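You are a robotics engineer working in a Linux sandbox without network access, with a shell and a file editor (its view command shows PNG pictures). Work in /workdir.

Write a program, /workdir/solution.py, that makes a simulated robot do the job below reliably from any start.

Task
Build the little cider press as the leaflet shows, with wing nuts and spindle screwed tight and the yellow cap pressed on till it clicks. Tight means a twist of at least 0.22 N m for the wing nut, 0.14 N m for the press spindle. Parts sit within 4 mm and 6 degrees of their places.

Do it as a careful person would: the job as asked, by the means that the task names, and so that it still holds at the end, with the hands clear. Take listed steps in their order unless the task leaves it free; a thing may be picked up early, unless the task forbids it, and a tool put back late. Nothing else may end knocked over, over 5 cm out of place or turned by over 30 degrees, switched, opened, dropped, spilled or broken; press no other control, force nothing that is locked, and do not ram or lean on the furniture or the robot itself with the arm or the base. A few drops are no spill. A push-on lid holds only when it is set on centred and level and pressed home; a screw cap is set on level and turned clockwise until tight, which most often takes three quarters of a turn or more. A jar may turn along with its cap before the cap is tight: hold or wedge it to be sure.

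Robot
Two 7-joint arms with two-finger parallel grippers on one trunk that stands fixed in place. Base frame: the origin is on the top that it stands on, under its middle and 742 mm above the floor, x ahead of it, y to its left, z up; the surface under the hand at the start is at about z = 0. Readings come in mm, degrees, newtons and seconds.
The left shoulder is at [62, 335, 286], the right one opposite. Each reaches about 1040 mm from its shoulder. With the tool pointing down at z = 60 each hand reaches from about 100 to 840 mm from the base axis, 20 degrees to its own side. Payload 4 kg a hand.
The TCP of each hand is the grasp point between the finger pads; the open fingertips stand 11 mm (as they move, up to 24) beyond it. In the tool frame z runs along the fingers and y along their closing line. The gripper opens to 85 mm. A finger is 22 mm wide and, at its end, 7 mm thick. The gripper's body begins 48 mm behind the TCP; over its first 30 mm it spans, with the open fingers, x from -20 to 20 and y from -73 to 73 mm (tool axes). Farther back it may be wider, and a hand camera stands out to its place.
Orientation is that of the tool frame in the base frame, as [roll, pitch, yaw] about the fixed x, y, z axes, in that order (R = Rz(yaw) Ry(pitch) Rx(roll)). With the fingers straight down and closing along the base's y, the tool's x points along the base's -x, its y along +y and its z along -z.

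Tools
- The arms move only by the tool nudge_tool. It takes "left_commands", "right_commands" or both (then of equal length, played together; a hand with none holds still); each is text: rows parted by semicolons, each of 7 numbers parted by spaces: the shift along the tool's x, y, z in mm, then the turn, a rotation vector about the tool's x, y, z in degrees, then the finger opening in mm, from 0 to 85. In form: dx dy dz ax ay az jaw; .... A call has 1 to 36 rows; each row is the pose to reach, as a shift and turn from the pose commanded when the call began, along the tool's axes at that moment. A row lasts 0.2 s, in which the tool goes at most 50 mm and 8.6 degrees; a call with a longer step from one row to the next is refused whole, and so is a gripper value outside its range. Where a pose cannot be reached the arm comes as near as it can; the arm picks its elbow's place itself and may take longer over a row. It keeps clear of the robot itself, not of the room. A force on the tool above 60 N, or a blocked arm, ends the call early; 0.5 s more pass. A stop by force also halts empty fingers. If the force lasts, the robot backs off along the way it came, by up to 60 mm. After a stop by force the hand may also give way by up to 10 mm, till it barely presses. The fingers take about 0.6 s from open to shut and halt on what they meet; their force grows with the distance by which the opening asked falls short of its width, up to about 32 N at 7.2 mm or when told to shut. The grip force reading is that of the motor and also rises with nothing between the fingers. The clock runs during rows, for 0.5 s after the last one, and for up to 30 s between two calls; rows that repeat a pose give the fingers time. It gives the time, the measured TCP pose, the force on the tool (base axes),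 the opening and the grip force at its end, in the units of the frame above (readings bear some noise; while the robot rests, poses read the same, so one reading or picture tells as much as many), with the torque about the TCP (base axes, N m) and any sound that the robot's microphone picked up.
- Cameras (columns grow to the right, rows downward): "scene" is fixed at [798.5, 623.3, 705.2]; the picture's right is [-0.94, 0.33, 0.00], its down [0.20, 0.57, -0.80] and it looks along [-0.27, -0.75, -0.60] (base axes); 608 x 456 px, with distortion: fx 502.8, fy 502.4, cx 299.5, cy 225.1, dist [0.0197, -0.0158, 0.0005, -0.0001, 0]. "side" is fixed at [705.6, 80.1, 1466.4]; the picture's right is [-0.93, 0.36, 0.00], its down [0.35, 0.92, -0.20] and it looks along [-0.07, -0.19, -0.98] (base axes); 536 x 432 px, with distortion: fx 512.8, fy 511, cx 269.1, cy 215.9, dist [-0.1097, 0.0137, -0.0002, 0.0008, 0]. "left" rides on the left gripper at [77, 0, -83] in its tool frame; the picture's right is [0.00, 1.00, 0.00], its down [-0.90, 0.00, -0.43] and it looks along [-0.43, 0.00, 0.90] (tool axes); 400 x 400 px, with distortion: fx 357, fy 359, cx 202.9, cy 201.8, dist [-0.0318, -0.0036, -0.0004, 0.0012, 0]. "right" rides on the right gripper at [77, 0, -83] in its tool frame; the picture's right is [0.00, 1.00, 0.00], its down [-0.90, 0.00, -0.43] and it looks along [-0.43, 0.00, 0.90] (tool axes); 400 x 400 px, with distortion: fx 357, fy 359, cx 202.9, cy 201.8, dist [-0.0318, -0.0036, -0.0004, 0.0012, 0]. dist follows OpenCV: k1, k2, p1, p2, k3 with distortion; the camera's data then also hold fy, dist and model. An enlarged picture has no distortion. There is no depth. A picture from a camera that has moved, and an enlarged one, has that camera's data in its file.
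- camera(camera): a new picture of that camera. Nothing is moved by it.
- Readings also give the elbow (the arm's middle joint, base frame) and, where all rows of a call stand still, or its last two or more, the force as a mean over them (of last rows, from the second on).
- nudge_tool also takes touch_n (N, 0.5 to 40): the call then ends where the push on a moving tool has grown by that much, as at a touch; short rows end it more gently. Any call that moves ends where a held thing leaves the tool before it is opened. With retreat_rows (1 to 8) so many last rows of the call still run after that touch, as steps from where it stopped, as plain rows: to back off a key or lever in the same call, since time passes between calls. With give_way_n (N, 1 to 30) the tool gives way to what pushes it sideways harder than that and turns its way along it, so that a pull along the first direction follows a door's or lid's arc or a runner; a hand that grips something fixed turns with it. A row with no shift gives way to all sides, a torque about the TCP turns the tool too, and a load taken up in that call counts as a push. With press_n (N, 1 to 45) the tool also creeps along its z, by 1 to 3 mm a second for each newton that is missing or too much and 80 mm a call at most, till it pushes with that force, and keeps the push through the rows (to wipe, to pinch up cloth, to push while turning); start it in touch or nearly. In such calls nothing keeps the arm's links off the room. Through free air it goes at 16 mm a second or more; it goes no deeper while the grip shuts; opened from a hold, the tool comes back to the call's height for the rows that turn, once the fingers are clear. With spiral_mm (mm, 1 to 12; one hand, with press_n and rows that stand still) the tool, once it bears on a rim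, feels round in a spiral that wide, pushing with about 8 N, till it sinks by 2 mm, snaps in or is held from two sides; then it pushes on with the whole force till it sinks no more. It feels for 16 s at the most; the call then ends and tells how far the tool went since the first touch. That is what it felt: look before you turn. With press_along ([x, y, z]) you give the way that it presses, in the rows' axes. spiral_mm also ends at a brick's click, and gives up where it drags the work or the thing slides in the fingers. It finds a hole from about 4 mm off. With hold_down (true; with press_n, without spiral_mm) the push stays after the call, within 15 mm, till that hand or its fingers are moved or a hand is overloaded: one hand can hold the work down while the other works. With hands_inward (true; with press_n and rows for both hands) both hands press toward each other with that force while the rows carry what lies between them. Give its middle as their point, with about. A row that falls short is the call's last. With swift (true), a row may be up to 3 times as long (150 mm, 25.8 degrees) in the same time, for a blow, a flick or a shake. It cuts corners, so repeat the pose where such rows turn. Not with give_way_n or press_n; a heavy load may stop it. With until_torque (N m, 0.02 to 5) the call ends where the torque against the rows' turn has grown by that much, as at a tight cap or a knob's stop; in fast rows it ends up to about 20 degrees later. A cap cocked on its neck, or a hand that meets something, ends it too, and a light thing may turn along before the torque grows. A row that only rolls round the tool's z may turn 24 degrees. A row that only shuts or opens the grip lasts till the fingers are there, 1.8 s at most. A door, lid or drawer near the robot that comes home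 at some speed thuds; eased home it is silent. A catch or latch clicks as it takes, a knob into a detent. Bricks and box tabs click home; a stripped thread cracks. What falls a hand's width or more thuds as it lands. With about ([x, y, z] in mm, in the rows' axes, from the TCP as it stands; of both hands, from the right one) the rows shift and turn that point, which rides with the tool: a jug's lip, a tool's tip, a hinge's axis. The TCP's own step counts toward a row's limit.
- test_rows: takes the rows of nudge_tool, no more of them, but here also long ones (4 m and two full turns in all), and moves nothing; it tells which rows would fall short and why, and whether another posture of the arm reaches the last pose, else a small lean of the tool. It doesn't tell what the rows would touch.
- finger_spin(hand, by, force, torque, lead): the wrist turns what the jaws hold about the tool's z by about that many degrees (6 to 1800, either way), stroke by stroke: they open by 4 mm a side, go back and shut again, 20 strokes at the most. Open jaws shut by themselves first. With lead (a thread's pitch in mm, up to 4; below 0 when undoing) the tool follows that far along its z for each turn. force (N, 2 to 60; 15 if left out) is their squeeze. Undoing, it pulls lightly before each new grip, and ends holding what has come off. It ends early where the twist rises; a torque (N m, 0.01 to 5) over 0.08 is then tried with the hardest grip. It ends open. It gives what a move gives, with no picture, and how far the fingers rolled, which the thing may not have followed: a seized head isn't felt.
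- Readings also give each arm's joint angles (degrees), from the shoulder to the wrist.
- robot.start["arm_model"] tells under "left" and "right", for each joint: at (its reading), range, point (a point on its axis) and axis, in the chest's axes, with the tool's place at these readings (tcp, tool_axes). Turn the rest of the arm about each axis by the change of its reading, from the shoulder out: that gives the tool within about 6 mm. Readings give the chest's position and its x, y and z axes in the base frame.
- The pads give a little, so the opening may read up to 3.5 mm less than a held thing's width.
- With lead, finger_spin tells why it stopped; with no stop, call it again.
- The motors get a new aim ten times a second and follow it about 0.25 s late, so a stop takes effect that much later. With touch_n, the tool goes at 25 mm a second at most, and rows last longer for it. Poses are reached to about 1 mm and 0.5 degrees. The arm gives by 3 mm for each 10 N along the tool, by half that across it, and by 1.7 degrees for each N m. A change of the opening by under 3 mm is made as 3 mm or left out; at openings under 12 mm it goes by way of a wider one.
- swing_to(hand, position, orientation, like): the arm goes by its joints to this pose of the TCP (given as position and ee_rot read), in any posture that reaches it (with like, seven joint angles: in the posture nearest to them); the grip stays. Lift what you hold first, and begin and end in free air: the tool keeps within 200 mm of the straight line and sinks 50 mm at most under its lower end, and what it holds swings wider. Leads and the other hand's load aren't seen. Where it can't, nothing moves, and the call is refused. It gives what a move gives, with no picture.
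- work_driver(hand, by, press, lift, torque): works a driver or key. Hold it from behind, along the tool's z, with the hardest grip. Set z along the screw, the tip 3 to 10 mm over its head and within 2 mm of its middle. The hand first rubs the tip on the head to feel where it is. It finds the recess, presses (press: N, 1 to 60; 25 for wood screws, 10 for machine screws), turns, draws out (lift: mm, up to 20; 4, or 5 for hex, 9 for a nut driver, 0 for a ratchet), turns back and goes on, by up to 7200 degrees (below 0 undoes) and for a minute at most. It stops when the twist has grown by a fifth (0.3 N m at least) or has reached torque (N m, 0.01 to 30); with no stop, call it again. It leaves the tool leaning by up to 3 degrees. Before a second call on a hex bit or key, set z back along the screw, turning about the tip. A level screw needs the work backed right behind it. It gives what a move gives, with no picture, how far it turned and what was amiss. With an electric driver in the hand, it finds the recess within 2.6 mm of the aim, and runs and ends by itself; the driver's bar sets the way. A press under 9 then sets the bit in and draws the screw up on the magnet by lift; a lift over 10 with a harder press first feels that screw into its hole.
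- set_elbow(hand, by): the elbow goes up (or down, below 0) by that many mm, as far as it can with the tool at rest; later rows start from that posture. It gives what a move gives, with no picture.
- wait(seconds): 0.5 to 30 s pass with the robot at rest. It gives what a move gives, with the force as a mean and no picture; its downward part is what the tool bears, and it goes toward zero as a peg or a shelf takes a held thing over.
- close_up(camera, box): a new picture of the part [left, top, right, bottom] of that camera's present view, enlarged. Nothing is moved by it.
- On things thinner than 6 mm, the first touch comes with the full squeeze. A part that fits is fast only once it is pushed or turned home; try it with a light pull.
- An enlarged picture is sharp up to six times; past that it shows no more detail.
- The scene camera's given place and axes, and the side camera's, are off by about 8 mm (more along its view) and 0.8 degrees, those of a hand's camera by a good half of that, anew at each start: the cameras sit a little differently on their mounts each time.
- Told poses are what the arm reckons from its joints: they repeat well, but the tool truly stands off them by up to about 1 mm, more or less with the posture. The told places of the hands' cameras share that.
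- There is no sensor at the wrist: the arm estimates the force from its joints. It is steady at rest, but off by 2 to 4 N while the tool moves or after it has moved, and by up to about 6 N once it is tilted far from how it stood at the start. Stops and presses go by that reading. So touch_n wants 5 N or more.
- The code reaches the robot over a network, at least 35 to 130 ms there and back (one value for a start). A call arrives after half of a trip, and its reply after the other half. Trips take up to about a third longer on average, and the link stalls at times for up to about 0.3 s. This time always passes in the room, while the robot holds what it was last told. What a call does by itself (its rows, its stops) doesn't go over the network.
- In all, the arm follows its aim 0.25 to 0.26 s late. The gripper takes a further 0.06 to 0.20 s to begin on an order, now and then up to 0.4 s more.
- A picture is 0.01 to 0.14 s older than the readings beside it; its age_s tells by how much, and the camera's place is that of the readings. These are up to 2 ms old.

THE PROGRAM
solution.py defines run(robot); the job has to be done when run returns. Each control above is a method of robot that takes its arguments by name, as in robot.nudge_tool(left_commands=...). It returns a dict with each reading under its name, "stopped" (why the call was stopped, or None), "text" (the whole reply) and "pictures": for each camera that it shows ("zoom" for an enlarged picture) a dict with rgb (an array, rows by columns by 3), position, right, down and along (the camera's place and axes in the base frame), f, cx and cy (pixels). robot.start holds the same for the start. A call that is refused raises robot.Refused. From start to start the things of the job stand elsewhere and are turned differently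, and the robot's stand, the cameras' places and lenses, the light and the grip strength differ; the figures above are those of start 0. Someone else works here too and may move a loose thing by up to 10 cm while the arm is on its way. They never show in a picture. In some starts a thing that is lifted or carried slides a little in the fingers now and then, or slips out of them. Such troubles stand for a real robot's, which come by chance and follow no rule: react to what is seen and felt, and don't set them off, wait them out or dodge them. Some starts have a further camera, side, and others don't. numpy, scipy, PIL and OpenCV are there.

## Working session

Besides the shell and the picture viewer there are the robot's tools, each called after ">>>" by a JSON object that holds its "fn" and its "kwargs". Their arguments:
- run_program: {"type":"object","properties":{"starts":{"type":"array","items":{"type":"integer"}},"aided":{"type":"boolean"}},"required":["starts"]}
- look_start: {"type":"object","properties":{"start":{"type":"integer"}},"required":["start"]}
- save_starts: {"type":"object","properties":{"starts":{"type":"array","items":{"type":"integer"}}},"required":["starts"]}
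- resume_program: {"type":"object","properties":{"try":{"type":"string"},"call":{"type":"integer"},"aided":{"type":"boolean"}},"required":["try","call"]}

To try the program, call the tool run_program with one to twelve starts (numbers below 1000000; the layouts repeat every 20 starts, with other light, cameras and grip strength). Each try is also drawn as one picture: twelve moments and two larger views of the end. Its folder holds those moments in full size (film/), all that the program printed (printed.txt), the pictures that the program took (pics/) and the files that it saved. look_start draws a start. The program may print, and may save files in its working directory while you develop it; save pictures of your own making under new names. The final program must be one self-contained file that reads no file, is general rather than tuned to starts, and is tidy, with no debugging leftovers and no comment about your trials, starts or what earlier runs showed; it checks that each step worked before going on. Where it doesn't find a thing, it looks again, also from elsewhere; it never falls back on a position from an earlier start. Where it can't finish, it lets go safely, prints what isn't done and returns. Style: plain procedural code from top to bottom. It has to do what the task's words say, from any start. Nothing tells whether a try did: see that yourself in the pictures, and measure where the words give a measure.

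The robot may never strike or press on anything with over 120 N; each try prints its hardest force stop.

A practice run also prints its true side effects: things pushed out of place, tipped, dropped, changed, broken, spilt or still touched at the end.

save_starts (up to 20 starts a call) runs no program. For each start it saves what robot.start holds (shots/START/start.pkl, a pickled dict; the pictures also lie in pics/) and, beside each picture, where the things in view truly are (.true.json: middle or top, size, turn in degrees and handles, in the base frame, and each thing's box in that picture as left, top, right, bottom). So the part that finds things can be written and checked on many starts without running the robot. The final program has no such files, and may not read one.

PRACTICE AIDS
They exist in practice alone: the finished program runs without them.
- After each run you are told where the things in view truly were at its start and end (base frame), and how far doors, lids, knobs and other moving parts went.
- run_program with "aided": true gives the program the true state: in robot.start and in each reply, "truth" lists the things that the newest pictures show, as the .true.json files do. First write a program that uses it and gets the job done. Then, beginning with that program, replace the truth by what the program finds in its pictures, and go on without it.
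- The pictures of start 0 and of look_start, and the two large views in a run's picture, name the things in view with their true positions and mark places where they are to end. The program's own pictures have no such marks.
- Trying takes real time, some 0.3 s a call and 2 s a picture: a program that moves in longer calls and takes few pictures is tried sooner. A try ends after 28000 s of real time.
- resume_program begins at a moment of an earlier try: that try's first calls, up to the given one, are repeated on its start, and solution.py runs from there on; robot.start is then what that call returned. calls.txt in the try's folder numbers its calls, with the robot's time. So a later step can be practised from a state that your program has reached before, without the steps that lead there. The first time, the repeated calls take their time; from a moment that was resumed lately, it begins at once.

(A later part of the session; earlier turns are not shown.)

>>> {"fn": "run_program", "kwargs": {"starts": [123,124,125,126,127,128,129,130,131,132]}}

```text
start 123: the program ran to its end; ended at 1385 s after 838 calls; force stops 0; side effects: none; picture: runs/042_start123/film.png
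truly, at the start (base frame, mm): oak stave middle [281.0, -323.0, 65.0], turned 45.0 degrees; oak stave middle [313.0, -291.0, 65.0], turned 45.0 degrees; oak stave middle [346.0, -258.0, 65.0], turned 45.0 degrees; oak stave middle [378.0, -225.0, 65.0], turned 45.0 degrees; oak stave middle [411.0, -193.0, 65.0], turned 45.0 degrees; oak stave middle [233.0, -275.0, 65.0], turned 45.0 degrees; oak stave middle [265.0, -242.0, 65.0], turned 45.0 degrees; oak stave middle [298.0, -210.0, 65.0], turned 45.0 degrees; oak stave middle [330.0, -177.0, 65.0], turned 45.0 degrees; oak stave middle [363.0, -145.0, 65.0], turned 45.0 degrees; steel hoop middle [209.0, -117.0, 24.0], turned 45.0 degrees; pressing plate middle [562.0, 265.0, 41.0], turned 45.0 degrees; pressing block middle [647.0, 371.0, 40.0], turned 45.0 degrees; cross beam middle [544.0, -42.0, 22.0], turned 45.0 degrees; press handle middle [658.0, 212.0, 19.0], turned 45.0 degrees; wing nut middle [732.0, 159.0, 24.0], turned 45.0 degrees
truly, at the end (base frame, mm): oak stave middle [422.0, 12.0, 91.0], turned 81.0 degrees; oak stave middle [389.0, 29.0, 91.0], turned 45.0 degrees; oak stave middle [485.0, 44.0, 91.0], turned -27.0 degrees; oak stave middle [490.0, 81.0, 91.0], turned 8.0 degrees; oak stave middle [441.0, 130.0, 91.0], turned 82.0 degrees; oak stave middle [458.0, 17.0, 91.0], turned 117.0 degrees; oak stave middle [372.0, 62.0, 91.0], turned 9.0 degrees; oak stave middle [378.0, 98.0, 91.0], turned -27.0 degrees; oak stave middle [404.0, 124.0, 91.0], turned 117.0 degrees; oak stave middle [474.0, 113.0, 91.0], turned -135.0 degrees; steel hoop middle [432.0, 72.0, 135.0], turned 45.0 degrees; pressing plate middle [432.0, 71.0, 87.0], turned -29.0 degrees; pressing block middle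 [431.0, 70.0, 100.0], turned 45.0 degrees; cross beam middle [431.0, 71.0, 180.0], turned 45.0 degrees; press handle middle [431.0, 71.0, 213.0], turned 48.0 degrees; wing nut middle [508.0, 148.0, 201.0], turned -58.0 degrees
Trying again: the plate slipped out of the fingers.
The press is built.

start 124: the simulator could not run this start; take another

start 125: the program ran to its end; ended at 1418 s after 857 calls; force stops 0; side effects: none; picture: runs/042_start125/film.png
truly, at the start (base frame, mm): oak stave middle [281.0, -323.0, 65.0], turned 45.0 degrees; oak stave middle [313.0, -291.0, 65.0], turned 45.0 degrees; oak stave middle [346.0, -258.0, 65.0], turned 45.0 degrees; oak stave middle [378.0, -225.0, 65.0], turned 45.0 degrees; oak stave middle [411.0, -193.0, 65.0], turned 45.0 degrees; oak stave middle [233.0, -275.0, 65.0], turned 45.0 degrees; oak stave middle [265.0, -242.0, 65.0], turned 45.0 degrees; oak stave middle [298.0, -210.0, 65.0], turned 45.0 degrees; oak stave middle [330.0, -177.0, 65.0], turned 45.0 degrees; oak stave middle [363.0, -145.0, 65.0], turned 45.0 degrees; steel hoop middle [209.0, -117.0, 24.0], turned 45.0 degrees; pressing plate middle [562.0, 265.0, 41.0], turned 45.0 degrees; pressing block middle [647.0, 371.0, 40.0], turned 45.0 degrees; cross beam middle [544.0, -42.0, 22.0], turned 45.0 degrees; press handle middle [658.0, 212.0, 19.0], turned 45.0 degrees; wing nut middle [732.0, 159.0, 24.0], turned 45.0 degrees
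truly, at the end (base frame, mm): oak stave middle [421.0, 12.0, 91.0], turned 81.0 degrees; oak stave middle [388.0, 29.0, 91.0], turned 44.0 degrees; oak stave middle [484.0, 44.0, 91.0], turned -27.0 degrees; oak stave middle [490.0, 80.0, 91.0], turned 9.0 degrees; oak stave middle [440.0, 130.0, 91.0], turned 81.0 degrees; oak stave middle [458.0, 17.0, 91.0], turned 117.0 degrees; oak stave middle [372.0, 62.0, 91.0], turned 9.0 degrees; oak stave middle [378.0, 99.0, 91.0], turned -27.0 degrees; oak stave middle [404.0, 125.0, 91.0], turned 117.0 degrees; oak stave middle [473.0, 113.0, 91.0], turned -135.0 degrees; steel hoop middle [431.0, 70.0, 135.0], turned -90.0 degrees; pressing plate middle [432.0, 71.0, 87.0], turned 51.0 degrees; pressing block middle [433.0, 71.0, 100.0], turned 45.0 degrees; cross beam middle [431.0, 72.0, 180.0], turned 45.0 degrees; press handle middle [432.0, 72.0, 213.0], turned -133.0 degrees; wing nut middle [508.0, 147.0, 201.0], turned -102.0 degrees
Trying again: the hoop slipped out of the fingers.
The press is built.

start 126: the program ran to its end; ended at 1506 s after 869 calls; force stops 0; side effects: none; picture: runs/042_start126/film.png
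truly, at the start (base frame, mm): oak stave middle [281.0, -323.0, 65.0], turned 45.0 degrees; oak stave middle [313.0, -291.0, 65.0], turned 45.0 degrees; oak stave middle [346.0, -258.0, 65.0], turned 45.0 degrees; oak stave middle [378.0, -225.0, 65.0], turned 45.0 degrees; oak stave middle [411.0, -193.0, 65.0], turned 45.0 degrees; oak stave middle [233.0, -275.0, 65.0], turned 45.0 degrees; oak stave middle [265.0, -242.0, 65.0], turned 45.0 degrees; oak stave middle [298.0, -210.0, 65.0], turned 45.0 degrees; oak stave middle [330.0, -177.0, 65.0], turned 45.0 degrees; oak stave middle [363.0, -145.0, 65.0], turned 45.0 degrees; steel hoop middle [209.0, -117.0, 24.0], turned 45.0 degrees; pressing plate middle [562.0, 265.0, 41.0], turned 45.0 degrees; pressing block middle [647.0, 371.0, 40.0], turned 45.0 degrees; cross beam middle [544.0, -42.0, 22.0], turned 45.0 degrees; press handle middle [658.0, 212.0, 19.0], turned 45.0 degrees; wing nut middle [732.0, 159.0, 24.0], turned 45.0 degrees
truly, at the end (base frame, mm): oak stave middle [422.0, 12.0, 91.0], turned 81.0 degrees; oak stave middle [389.0, 28.0, 91.0], turned 45.0 degrees; oak stave middle [485.0, 44.0, 91.0], turned -27.0 degrees; oak stave middle [491.0, 80.0, 91.0], turned 9.0 degrees; oak stave middle [441.0, 130.0, 91.0], turned 81.0 degrees; oak stave middle [459.0, 17.0, 91.0], turned 117.0 degrees; oak stave middle [372.0, 62.0, 91.0], turned 9.0 degrees; oak stave middle [378.0, 98.0, 91.0], turned -27.0 degrees; oak stave middle [404.0, 124.0, 91.0], turned 117.0 degrees; oak stave middle [474.0, 113.0, 91.0], turned -135.0 degrees; steel hoop middle [432.0, 71.0, 135.0], turned 45.0 degrees; pressing plate middle [431.0, 71.0, 87.0], turned -94.0 degrees; pressing block middle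 [431.0, 70.0, 100.0], turned 45.0 degrees; cross beam middle [431.0, 70.0, 180.0], turned 45.0 degrees; press handle middle [431.0, 69.0, 213.0], turned 47.0 degrees; wing nut middle [508.0, 147.0, 201.0], turned -68.0 degrees
Trying again: the plate is not where it was seen.
The press is built.

start 127: the program ran to its end; ended at 1443 s after 848 calls; force stops 0; side effects: none; picture: runs/042_start127/film.png
truly, at the start (base frame, mm): oak stave middle [627.0, -530.0, 65.0], turned 90.0 degrees; oak stave middle [627.0, -484.0, 65.0], turned 90.0 degrees; oak stave middle [627.0, -438.0, 65.0], turned 90.0 degrees; oak stave middle [627.0, -392.0, 65.0], turned 90.0 degrees; oak stave middle [627.0, -346.0, 65.0], turned 90.0 degrees; oak stave middle [559.0, -530.0, 65.0], turned 90.0 degrees; oak stave middle [559.0, -484.0, 65.0], turned 90.0 degrees; oak stave middle [559.0, -438.0, 65.0], turned 90.0 degrees; oak stave middle [559.0, -392.0, 65.0], turned 90.0 degrees; oak stave middle [559.0, -346.0, 65.0], turned 90.0 degrees; steel hoop middle [430.0, -435.0, 24.0], turned 90.0 degrees; pressing plate middle [410.0, 85.0, 41.0], turned 90.0 degrees; pressing block middle [395.0, 220.0, 40.0], turned 90.0 degrees; cross beam middle [615.0, -145.0, 22.0], turned 90.0 degrees; press handle middle [515.0, 115.0, 19.0], turned 90.0 degrees; wing nut middle [605.0, 130.0, 24.0], turned 90.0 degrees
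truly, at the end (base frame, mm): oak stave middle [489.0, -194.0, 91.0], turned 126.0 degrees; oak stave middle [454.0, -205.0, 91.0], turned -90.0 degrees; oak stave middle [511.0, -127.0, 91.0], turned -162.0 degrees; oak stave middle [490.0, -96.0, 91.0], turned -126.0 degrees; oak stave middle [397.0, -126.0, 91.0], turned 162.0 degrees; oak stave middle [512.0, -164.0, 91.0], turned 162.0 degrees; oak stave middle [419.0, -193.0, 91.0], turned -126.0 degrees; oak stave middle [397.0, -163.0, 91.0], turned -162.0 degrees; oak stave middle [419.0, -96.0, 91.0], turned 125.0 degrees; oak stave middle [454.0, -85.0, 91.0], turned -90.0 degrees; steel hoop middle [455.0, -144.0, 135.0], turned 121.0 degrees; pressing plate middle [454.0, -145.0, 87.0], turned 180.0 degrees; pressing block middle [454.0, -145.0, 100.0], turned 89.0 degrees; cross beam middle [455.0, -144.0, 180.0], turned 90.0 degrees; press handle middle [455.0, -144.0, 213.0], turned 95.0 degrees; wing nut middle [455.0, -37.0, 201.0], turned 151.0 degrees
Trying again: the plate was not gripped.
The press is built.

start 128: the program ran to its end; ended at 1381 s after 824 calls; force stops 0; side effects: none; picture: runs/042_start128/film.png
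truly, at the start (base frame, mm): oak stave middle [281.0, -323.0, 65.0], turned 45.0 degrees; oak stave middle [313.0, -291.0, 65.0], turned 45.0 degrees; oak stave middle [346.0, -258.0, 65.0], turned 45.0 degrees; oak stave middle [378.0, -225.0, 65.0], turned 45.0 degrees; oak stave middle [411.0, -193.0, 65.0], turned 45.0 degrees; oak stave middle [233.0, -275.0, 65.0], turned 45.0 degrees; oak stave middle [265.0, -242.0, 65.0], turned 45.0 degrees; oak stave middle [298.0, -210.0, 65.0], turned 45.0 degrees; oak stave middle [330.0, -177.0, 65.0], turned 45.0 degrees; oak stave middle [363.0, -145.0, 65.0], turned 45.0 degrees; steel hoop middle [209.0, -117.0, 24.0], turned 45.0 degrees; pressing plate middle [562.0, 265.0, 41.0], turned 45.0 degrees; pressing block middle [647.0, 371.0, 40.0], turned 45.0 degrees; cross beam middle [544.0, -42.0, 22.0], turned 45.0 degrees; press handle middle [658.0, 212.0, 19.0], turned 45.0 degrees; wing nut middle [732.0, 159.0, 24.0], turned 45.0 degrees
truly, at the end (base frame, mm): oak stave middle [422.0, 12.0, 91.0], turned 81.0 degrees; oak stave middle [389.0, 29.0, 91.0], turned 45.0 degrees; oak stave middle [485.0, 44.0, 91.0], turned -28.0 degrees; oak stave middle [490.0, 80.0, 91.0], turned 9.0 degrees; oak stave middle [441.0, 130.0, 91.0], turned 81.0 degrees; oak stave middle [458.0, 18.0, 91.0], turned 117.0 degrees; oak stave middle [372.0, 62.0, 91.0], turned 9.0 degrees; oak stave middle [378.0, 99.0, 91.0], turned -27.0 degrees; oak stave middle [404.0, 125.0, 91.0], turned 117.0 degrees; oak stave middle [474.0, 113.0, 91.0], turned -135.0 degrees; steel hoop middle [432.0, 71.0, 135.0], turned 47.0 degrees; pressing plate middle [432.0, 71.0, 87.0], turned 44.0 degrees; pressing block middle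 [432.0, 71.0, 100.0], turned 45.0 degrees; cross beam middle [431.0, 71.0, 180.0], turned 45.0 degrees; press handle middle [432.0, 71.0, 213.0], turned 43.0 degrees; wing nut middle [508.0, 147.0, 201.0], turned -94.0 degrees
The press is built.

start 129: the program ran to its end; ended at 1401 s after 825 calls; force stops 0; side effects: none; picture: runs/042_start129/film.png
truly, at the start (base frame, mm): oak stave middle [627.0, -530.0, 65.0], turned 90.0 degrees; oak stave middle [627.0, -484.0, 65.0], turned 90.0 degrees; oak stave middle [627.0, -438.0, 65.0], turned 90.0 degrees; oak stave middle [627.0, -392.0, 65.0], turned 90.0 degrees; oak stave middle [627.0, -346.0, 65.0], turned 90.0 degrees; oak stave middle [559.0, -530.0, 65.0], turned 90.0 degrees; oak stave middle [559.0, -484.0, 65.0], turned 90.0 degrees; oak stave middle [559.0, -438.0, 65.0], turned 90.0 degrees; oak stave middle [559.0, -392.0, 65.0], turned 90.0 degrees; oak stave middle [559.0, -346.0, 65.0], turned 90.0 degrees; steel hoop middle [430.0, -435.0, 24.0], turned 90.0 degrees; pressing plate middle [410.0, 85.0, 41.0], turned 90.0 degrees; pressing block middle [395.0, 220.0, 40.0], turned 90.0 degrees; cross beam middle [615.0, -145.0, 22.0], turned 90.0 degrees; press handle middle [515.0, 115.0, 19.0], turned 90.0 degrees; wing nut middle [605.0, 130.0, 24.0], turned 90.0 degrees
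truly, at the end (base frame, mm): oak stave middle [490.0, -193.0, 91.0], turned 126.0 degrees; oak stave middle [455.0, -205.0, 91.0], turned -90.0 degrees; oak stave middle [512.0, -127.0, 91.0], turned -162.0 degrees; oak stave middle [490.0, -97.0, 91.0], turned -126.0 degrees; oak stave middle [420.0, -96.0, 91.0], turned 126.0 degrees; oak stave middle [511.0, -163.0, 91.0], turned 162.0 degrees; oak stave middle [419.0, -193.0, 91.0], turned -126.0 degrees; oak stave middle [398.0, -163.0, 91.0], turned -162.0 degrees; oak stave middle [398.0, -126.0, 91.0], turned 162.0 degrees; oak stave middle [455.0, -85.0, 91.0], turned -90.0 degrees; steel hoop middle [455.0, -145.0, 135.0], turned 63.0 degrees; pressing plate middle [455.0, -145.0, 87.0], turned 90.0 degrees; pressing block middle [455.0, -145.0, 100.0], turned 90.0 degrees; cross beam middle [454.0, -145.0, 180.0], turned 90.0 degrees; press handle middle [455.0, -145.0, 213.0], turned 93.0 degrees; wing nut middle [455.0, -37.0, 201.0], turned 95.0 degrees
Trying again: the hoop is not where it was seen.
The press is built.

start 130: the program ran to its end; ended at 1397 s after 805 calls; force stops 0; side effects: none; picture: runs/042_start130/film.png
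truly, at the start (base frame, mm): oak stave middle [627.0, -530.0, 65.0], turned 90.0 degrees; oak stave middle [627.0, -484.0, 65.0], turned 90.0 degrees; oak stave middle [627.0, -438.0, 65.0], turned 90.0 degrees; oak stave middle [627.0, -392.0, 65.0], turned 90.0 degrees; oak stave middle [627.0, -346.0, 65.0], turned 90.0 degrees; oak stave middle [559.0, -530.0, 65.0], turned 90.0 degrees; oak stave middle [559.0, -484.0, 65.0], turned 90.0 degrees; oak stave middle [559.0, -438.0, 65.0], turned 90.0 degrees; oak stave middle [559.0, -392.0, 65.0], turned 90.0 degrees; oak stave middle [559.0, -346.0, 65.0], turned 90.0 degrees; steel hoop middle [430.0, -435.0, 24.0], turned 90.0 degrees; pressing plate middle [410.0, 85.0, 41.0], turned 90.0 degrees; pressing block middle [395.0, 220.0, 40.0], turned 90.0 degrees; cross beam middle [615.0, -145.0, 22.0], turned 90.0 degrees; press handle middle [515.0, 115.0, 19.0], turned 90.0 degrees; wing nut middle [605.0, 130.0, 24.0], turned 90.0 degrees
truly, at the end (base frame, mm): oak stave middle [490.0, -193.0, 91.0], turned 126.0 degrees; oak stave middle [455.0, -205.0, 91.0], turned -91.0 degrees; oak stave middle [512.0, -126.0, 91.0], turned -162.0 degrees; oak stave middle [490.0, -96.0, 91.0], turned -126.0 degrees; oak stave middle [419.0, -96.0, 91.0], turned 126.0 degrees; oak stave middle [511.0, -163.0, 91.0], turned 162.0 degrees; oak stave middle [419.0, -193.0, 91.0], turned -126.0 degrees; oak stave middle [397.0, -163.0, 91.0], turned -161.0 degrees; oak stave middle [397.0, -126.0, 91.0], turned 162.0 degrees; oak stave middle [455.0, -85.0, 91.0], turned -90.0 degrees; steel hoop middle [454.0, -144.0, 135.0], turned 118.0 degrees; pressing plate middle [454.0, -145.0, 87.0], turned 98.0 degrees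; pressing block middle [453.0, -145.0, 100.0], turned 93.0 degrees; cross beam middle [455.0, -145.0, 180.0], turned 90.0 degrees; press handle middle [455.0, -145.0, 213.0], turned 88.0 degrees; wing nut middle [455.0, -37.0, 201.0], turned 63.0 degrees
The press is built.

start 131: the program ran to its end; ended at 1768 s after 994 calls; force stops 0; side effects: none; picture: runs/042_start131/film.png
truly, at the start (base frame, mm): oak stave middle [281.0, -323.0, 65.0], turned 45.0 degrees; oak stave middle [313.0, -291.0, 65.0], turned 45.0 degrees; oak stave middle [346.0, -258.0, 65.0], turned 45.0 degrees; oak stave middle [378.0, -225.0, 65.0], turned 45.0 degrees; oak stave middle [411.0, -193.0, 65.0], turned 45.0 degrees; oak stave middle [233.0, -275.0, 65.0], turned 45.0 degrees; oak stave middle [265.0, -242.0, 65.0], turned 45.0 degrees; oak stave middle [298.0, -210.0, 65.0], turned 45.0 degrees; oak stave middle [330.0, -177.0, 65.0], turned 45.0 degrees; oak stave middle [363.0, -145.0, 65.0], turned 45.0 degrees; steel hoop middle [209.0, -117.0, 24.0], turned 45.0 degrees; pressing plate middle [562.0, 265.0, 41.0], turned 45.0 degrees; pressing block middle [647.0, 371.0, 40.0], turned 45.0 degrees; cross beam middle [544.0, -42.0, 22.0], turned 45.0 degrees; press handle middle [658.0, 212.0, 19.0], turned 45.0 degrees; wing nut middle [732.0, 159.0, 24.0], turned 45.0 degrees
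truly, at the end (base frame, mm): oak stave middle [422.0, 12.0, 91.0], turned 81.0 degrees; oak stave middle [372.0, 62.0, 91.0], turned 9.0 degrees; oak stave middle [484.0, 44.0, 91.0], turned -27.0 degrees; oak stave middle [490.0, 80.0, 91.0], turned 9.0 degrees; oak stave middle [441.0, 130.0, 91.0], turned 81.0 degrees; oak stave middle [389.0, 29.0, 91.0], turned 45.0 degrees; oak stave middle [459.0, 18.0, 91.0], turned -63.0 degrees; oak stave middle [378.0, 99.0, 91.0], turned -27.0 degrees; oak stave middle [404.0, 124.0, 91.0], turned 117.0 degrees; oak stave middle [474.0, 113.0, 91.0], turned -135.0 degrees; steel hoop middle [432.0, 70.0, 135.0], turned -97.0 degrees; pressing plate middle [432.0, 72.0, 87.0], turned 45.0 degrees; pressing block middle [432.0, 72.0, 100.0], turned -135.0 degrees; cross beam middle [431.0, 71.0, 180.0], turned 45.0 degrees; press handle middle [431.0, 71.0, 213.0], turned 44.0 degrees; wing nut middle [508.0, 147.0, 201.0], turned -108.0 degrees
Trying again: the stave slipped out of the fingers.
Trying again: the stave needs another grip.
Trying again: the stave slipped out of the fingers.
Trying again: the stave slipped out of the fingers.
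Trying again: the spindle has shifted.
The press is built.

start 132: the program ran to its end; ended at 1511 s after 865 calls; force stops 0; side effects: none; picture: runs/042_start132/film.png
truly, at the start (base frame, mm): oak stave middle [627.0, -530.0, 65.0], turned 90.0 degrees; oak stave middle [627.0, -484.0, 65.0], turned 90.0 degrees; oak stave middle [627.0, -438.0, 65.0], turned 90.0 degrees; oak stave middle [627.0, -392.0, 65.0], turned 90.0 degrees; oak stave middle [627.0, -346.0, 65.0], turned 90.0 degrees; oak stave middle [559.0, -530.0, 65.0], turned 90.0 degrees; oak stave middle [559.0, -484.0, 65.0], turned 90.0 degrees; oak stave middle [559.0, -438.0, 65.0], turned 90.0 degrees; oak stave middle [559.0, -392.0, 65.0], turned 90.0 degrees; oak stave middle [559.0, -346.0, 65.0], turned 90.0 degrees; steel hoop middle [430.0, -435.0, 24.0], turned 90.0 degrees; pressing plate middle [410.0, 85.0, 41.0], turned 90.0 degrees; pressing block middle [395.0, 220.0, 40.0], turned 90.0 degrees; cross beam middle [615.0, -145.0, 22.0], turned 90.0 degrees; press handle middle [515.0, 115.0, 19.0], turned 90.0 degrees; wing nut middle [605.0, 130.0, 24.0], turned 90.0 degrees
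truly, at the end (base frame, mm): oak stave middle [490.0, -193.0, 91.0], turned 126.0 degrees; oak stave middle [455.0, -204.0, 91.0], turned -90.0 degrees; oak stave middle [512.0, -126.0, 91.0], turned -162.0 degrees; oak stave middle [490.0, -96.0, 91.0], turned -126.0 degrees; oak stave middle [420.0, -96.0, 91.0], turned 126.0 degrees; oak stave middle [512.0, -163.0, 91.0], turned 162.0 degrees; oak stave middle [420.0, -193.0, 91.0], turned -126.0 degrees; oak stave middle [398.0, -163.0, 91.0], turned -161.0 degrees; oak stave middle [398.0, -126.0, 91.0], turned 162.0 degrees; oak stave middle [455.0, -85.0, 91.0], turned -90.0 degrees; steel hoop middle [456.0, -145.0, 135.0], turned 120.0 degrees; pressing plate middle [455.0, -145.0, 87.0], turned 85.0 degrees; pressing block middle [455.0, -145.0, 100.0], turned 90.0 degrees; cross beam middle [455.0, -145.0, 180.0], turned 90.0 degrees; press handle middle [456.0, -145.0, 213.0], turned 91.0 degrees; wing nut middle [455.0, -37.0, 201.0], turned 159.0 degrees
Trying again: the block was not gripped.
Trying again: the nut was not gripped.
The press is built.
```

```bash
cd /workdir && cmp solution.py old/clean_042.py && echo same; cat dev/fin.py; timeout 100 python3 dev/fin.py 042 && cp dev/m.png dev/fin042.png
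```

```text
same
import sys,glob,re,cv2,numpy as np
rows=[[],[]]
for d in sorted(glob.glob(f'runs/{sys.argv[1]}_start*')):
    z=sorted(glob.glob(d+'/pics/*_zoom.png'),key=lambda p:int(re.search(r'/(\d+)_zoom',p)[1]))[-1]
    a=cv2.resize(cv2.imread(z),(240,240));cv2.putText(a,d.split('start')[1],(5,22),0,.7,(255,255,255),2)
    f=cv2.imread(sorted(glob.glob(d+'/film/*.png'))[-1]);b,g,r=[f[...,k].astype(float)+12 for k in range(3)]
    m=cv2.blur(((r>2.2*g)&(g<1.35*b)).astype(np.float32),(61,61));m[:f.shape[0]//4]=0;y,x=np.unravel_index(m.argmax(),m.shape);s=f.shape[0]//5
    c=cv2.resize(cv2.getRectSubPix(f,(2*s,2*s),(float(x),float(y))),(240,240),interpolation=cv2.INTER_CUBIC)
    rows[0].append(np.vstack([a,c]))
R=rows[0]+[np.zeros_like(rows[0][0])]*(-len(rows[0])%6)
cv2.imwrite('dev/m.png',np.vstack([np.hstack(R[k:k+6]) for k in range(0,len(R),6)]))
```

View /workdir/dev/fin042.png

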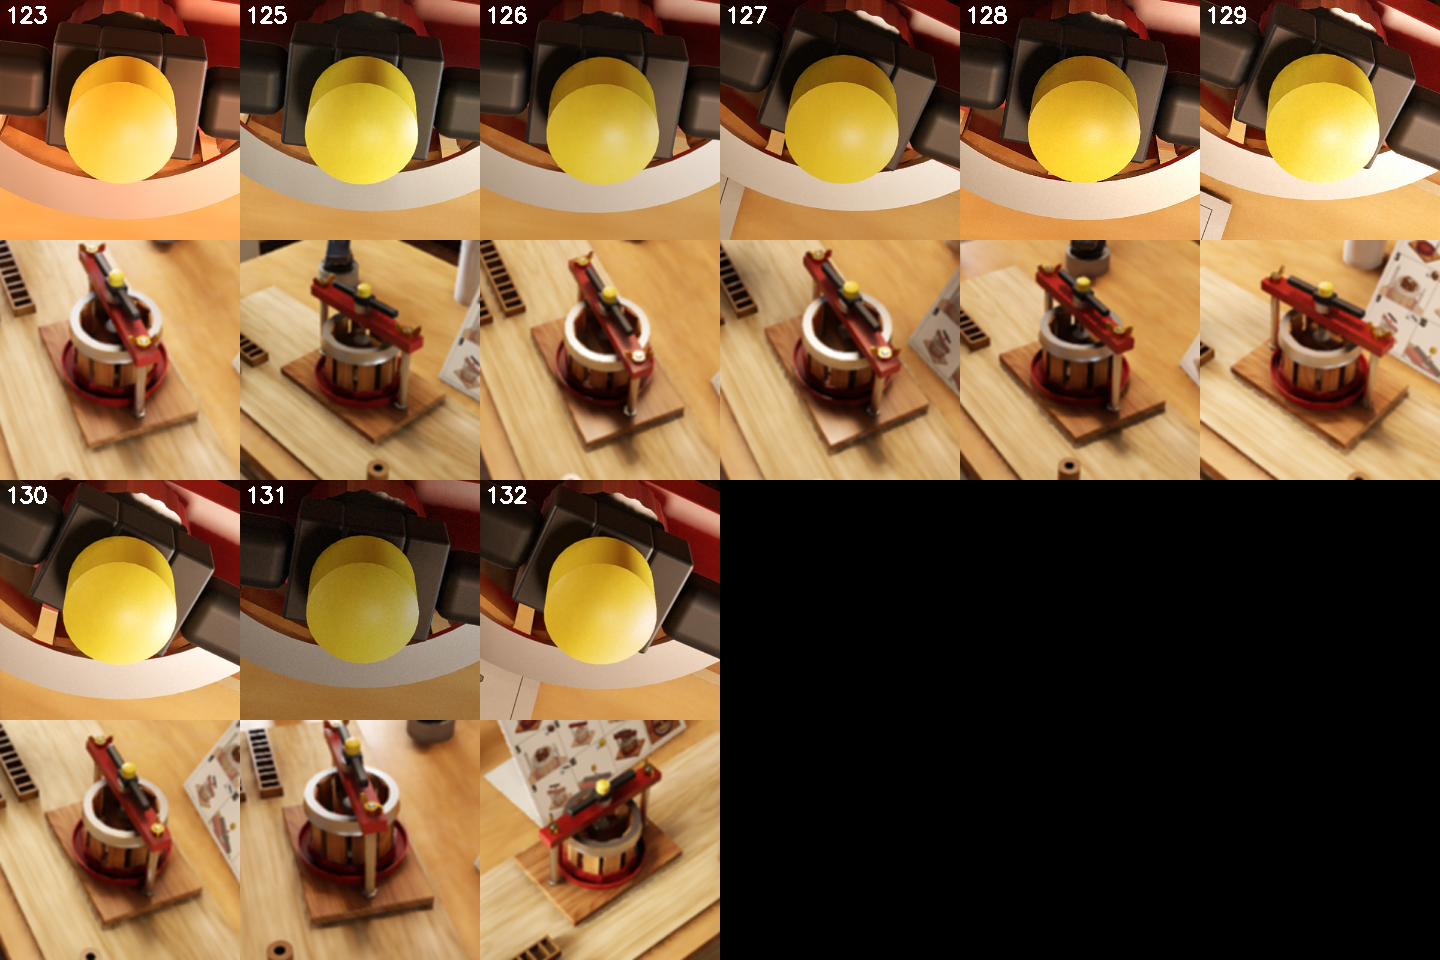

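>>> {"fn": "run_program", "kwargs": {"starts": [133,134]}}

```text
start 133: the program ran to its end; ended at 1378 s after 812 calls; force stops 0; side effects: none; picture: runs/043_start133/film.png
truly, at the start (base frame, mm): oak stave middle [281.0, -323.0, 65.0], turned 45.0 degrees; oak stave middle [313.0, -291.0, 65.0], turned 45.0 degrees; oak stave middle [346.0, -258.0, 65.0], turned 45.0 degrees; oak stave middle [378.0, -225.0, 65.0], turned 45.0 degrees; oak stave middle [411.0, -193.0, 65.0], turned 45.0 degrees; oak stave middle [233.0, -275.0, 65.0], turned 45.0 degrees; oak stave middle [265.0, -242.0, 65.0], turned 45.0 degrees; oak stave middle [298.0, -210.0, 65.0], turned 45.0 degrees; oak stave middle [330.0, -177.0, 65.0], turned 45.0 degrees; oak stave middle [363.0, -145.0, 65.0], turned 45.0 degrees; steel hoop middle [209.0, -117.0, 24.0], turned 45.0 degrees; pressing plate middle [562.0, 265.0, 41.0], turned 45.0 degrees; pressing block middle [647.0, 371.0, 40.0], turned 45.0 degrees; cross beam middle [544.0, -42.0, 22.0], turned 45.0 degrees; press handle middle [658.0, 212.0, 19.0], turned 45.0 degrees; wing nut middle [732.0, 159.0, 24.0], turned 45.0 degrees
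truly, at the end (base frame, mm): oak stave middle [421.0, 11.0, 91.0], turned 81.0 degrees; oak stave middle [388.0, 28.0, 91.0], turned 45.0 degrees; oak stave middle [484.0, 44.0, 91.0], turned -27.0 degrees; oak stave middle [490.0, 80.0, 91.0], turned 9.0 degrees; oak stave middle [441.0, 130.0, 91.0], turned 81.0 degrees; oak stave middle [458.0, 17.0, 91.0], turned 116.0 degrees; oak stave middle [372.0, 62.0, 91.0], turned 9.0 degrees; oak stave middle [377.0, 98.0, 91.0], turned -27.0 degrees; oak stave middle [404.0, 124.0, 91.0], turned 117.0 degrees; oak stave middle [474.0, 113.0, 91.0], turned -135.0 degrees; steel hoop middle [431.0, 71.0, 135.0], turned 48.0 degrees; pressing plate middle [431.0, 70.0, 87.0], turned 47.0 degrees; pressing block middle [431.0, 69.0, 100.0], turned 45.0 degrees; cross beam middle [431.0, 71.0, 180.0], turned 45.0 degrees; press handle middle [431.0, 71.0, 213.0], turned 43.0 degrees; wing nut middle [507.0, 147.0, 201.0], turned -96.0 degrees
The press is built.

start 134: the program ran to its end; ended at 1511 s after 895 calls; force stops 0; side effects: none; picture: runs/043_start134/film.png
truly, at the start (base frame, mm): oak stave middle [577.0, -480.0, 65.0], turned 90.0 degrees; oak stave middle [577.0, -434.0, 65.0], turned 90.0 degrees; oak stave middle [577.0, -388.0, 65.0], turned 90.0 degrees; oak stave middle [577.0, -342.0, 65.0], turned 90.0 degrees; oak stave middle [577.0, -296.0, 65.0], turned 90.0 degrees; oak stave middle [509.0, -480.0, 65.0], turned 90.0 degrees; oak stave middle [509.0, -434.0, 65.0], turned 90.0 degrees; oak stave middle [509.0, -388.0, 65.0], turned 90.0 degrees; oak stave middle [509.0, -342.0, 65.0], turned 90.0 degrees; oak stave middle [509.0, -296.0, 65.0], turned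 90.0 degrees; steel hoop middle [380.0, -385.0, 24.0], turned 90.0 degrees; pressing plate middle [360.0, 135.0, 41.0], turned 90.0 degrees; pressing block middle [345.0, 270.0, 40.0], turned 90.0 degrees; cross beam middle [565.0, -95.0, 22.0], turned 90.0 degrees; press handle middle [465.0, 165.0, 19.0], turned 90.0 degrees; wing nut middle [555.0, 180.0, 24.0], turned 90.0 degrees
truly, at the end (base frame, mm): oak stave middle [441.0, -143.0, 91.0], turned -54.0 degrees; oak stave middle [405.0, -154.0, 91.0], turned -90.0 degrees; oak stave middle [462.0, -76.0, 91.0], turned -161.0 degrees; oak stave middle [440.0, -46.0, 91.0], turned -126.0 degrees; oak stave middle [349.0, -77.0, 91.0], turned -18.0 degrees; oak stave middle [462.0, -113.0, 91.0], turned 162.0 degrees; oak stave middle [370.0, -143.0, 91.0], turned -126.0 degrees; oak stave middle [349.0, -113.0, 91.0], turned -162.0 degrees; oak stave middle [370.0, -46.0, 91.0], turned 126.0 degrees; oak stave middle [405.0, -35.0, 91.0], turned 90.0 degrees; steel hoop middle [405.0, -94.0, 135.0], turned 121.0 degrees; pressing plate middle [407.0, -95.0, 87.0], turned 85.0 degrees; pressing block middle [408.0, -95.0, 100.0], turned 90.0 degrees; cross beam middle [406.0, -95.0, 180.0], turned 90.0 degrees; press handle middle [406.0, -95.0, 213.0], turned 90.0 degrees; wing nut middle [406.0, 13.0, 201.0], turned 104.0 degrees
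Trying again: the stave slipped out of the fingers.
Trying again: the spindle slipped out of the fingers.
Trying again: the handle slipped out of the fingers.
The press is built.
```

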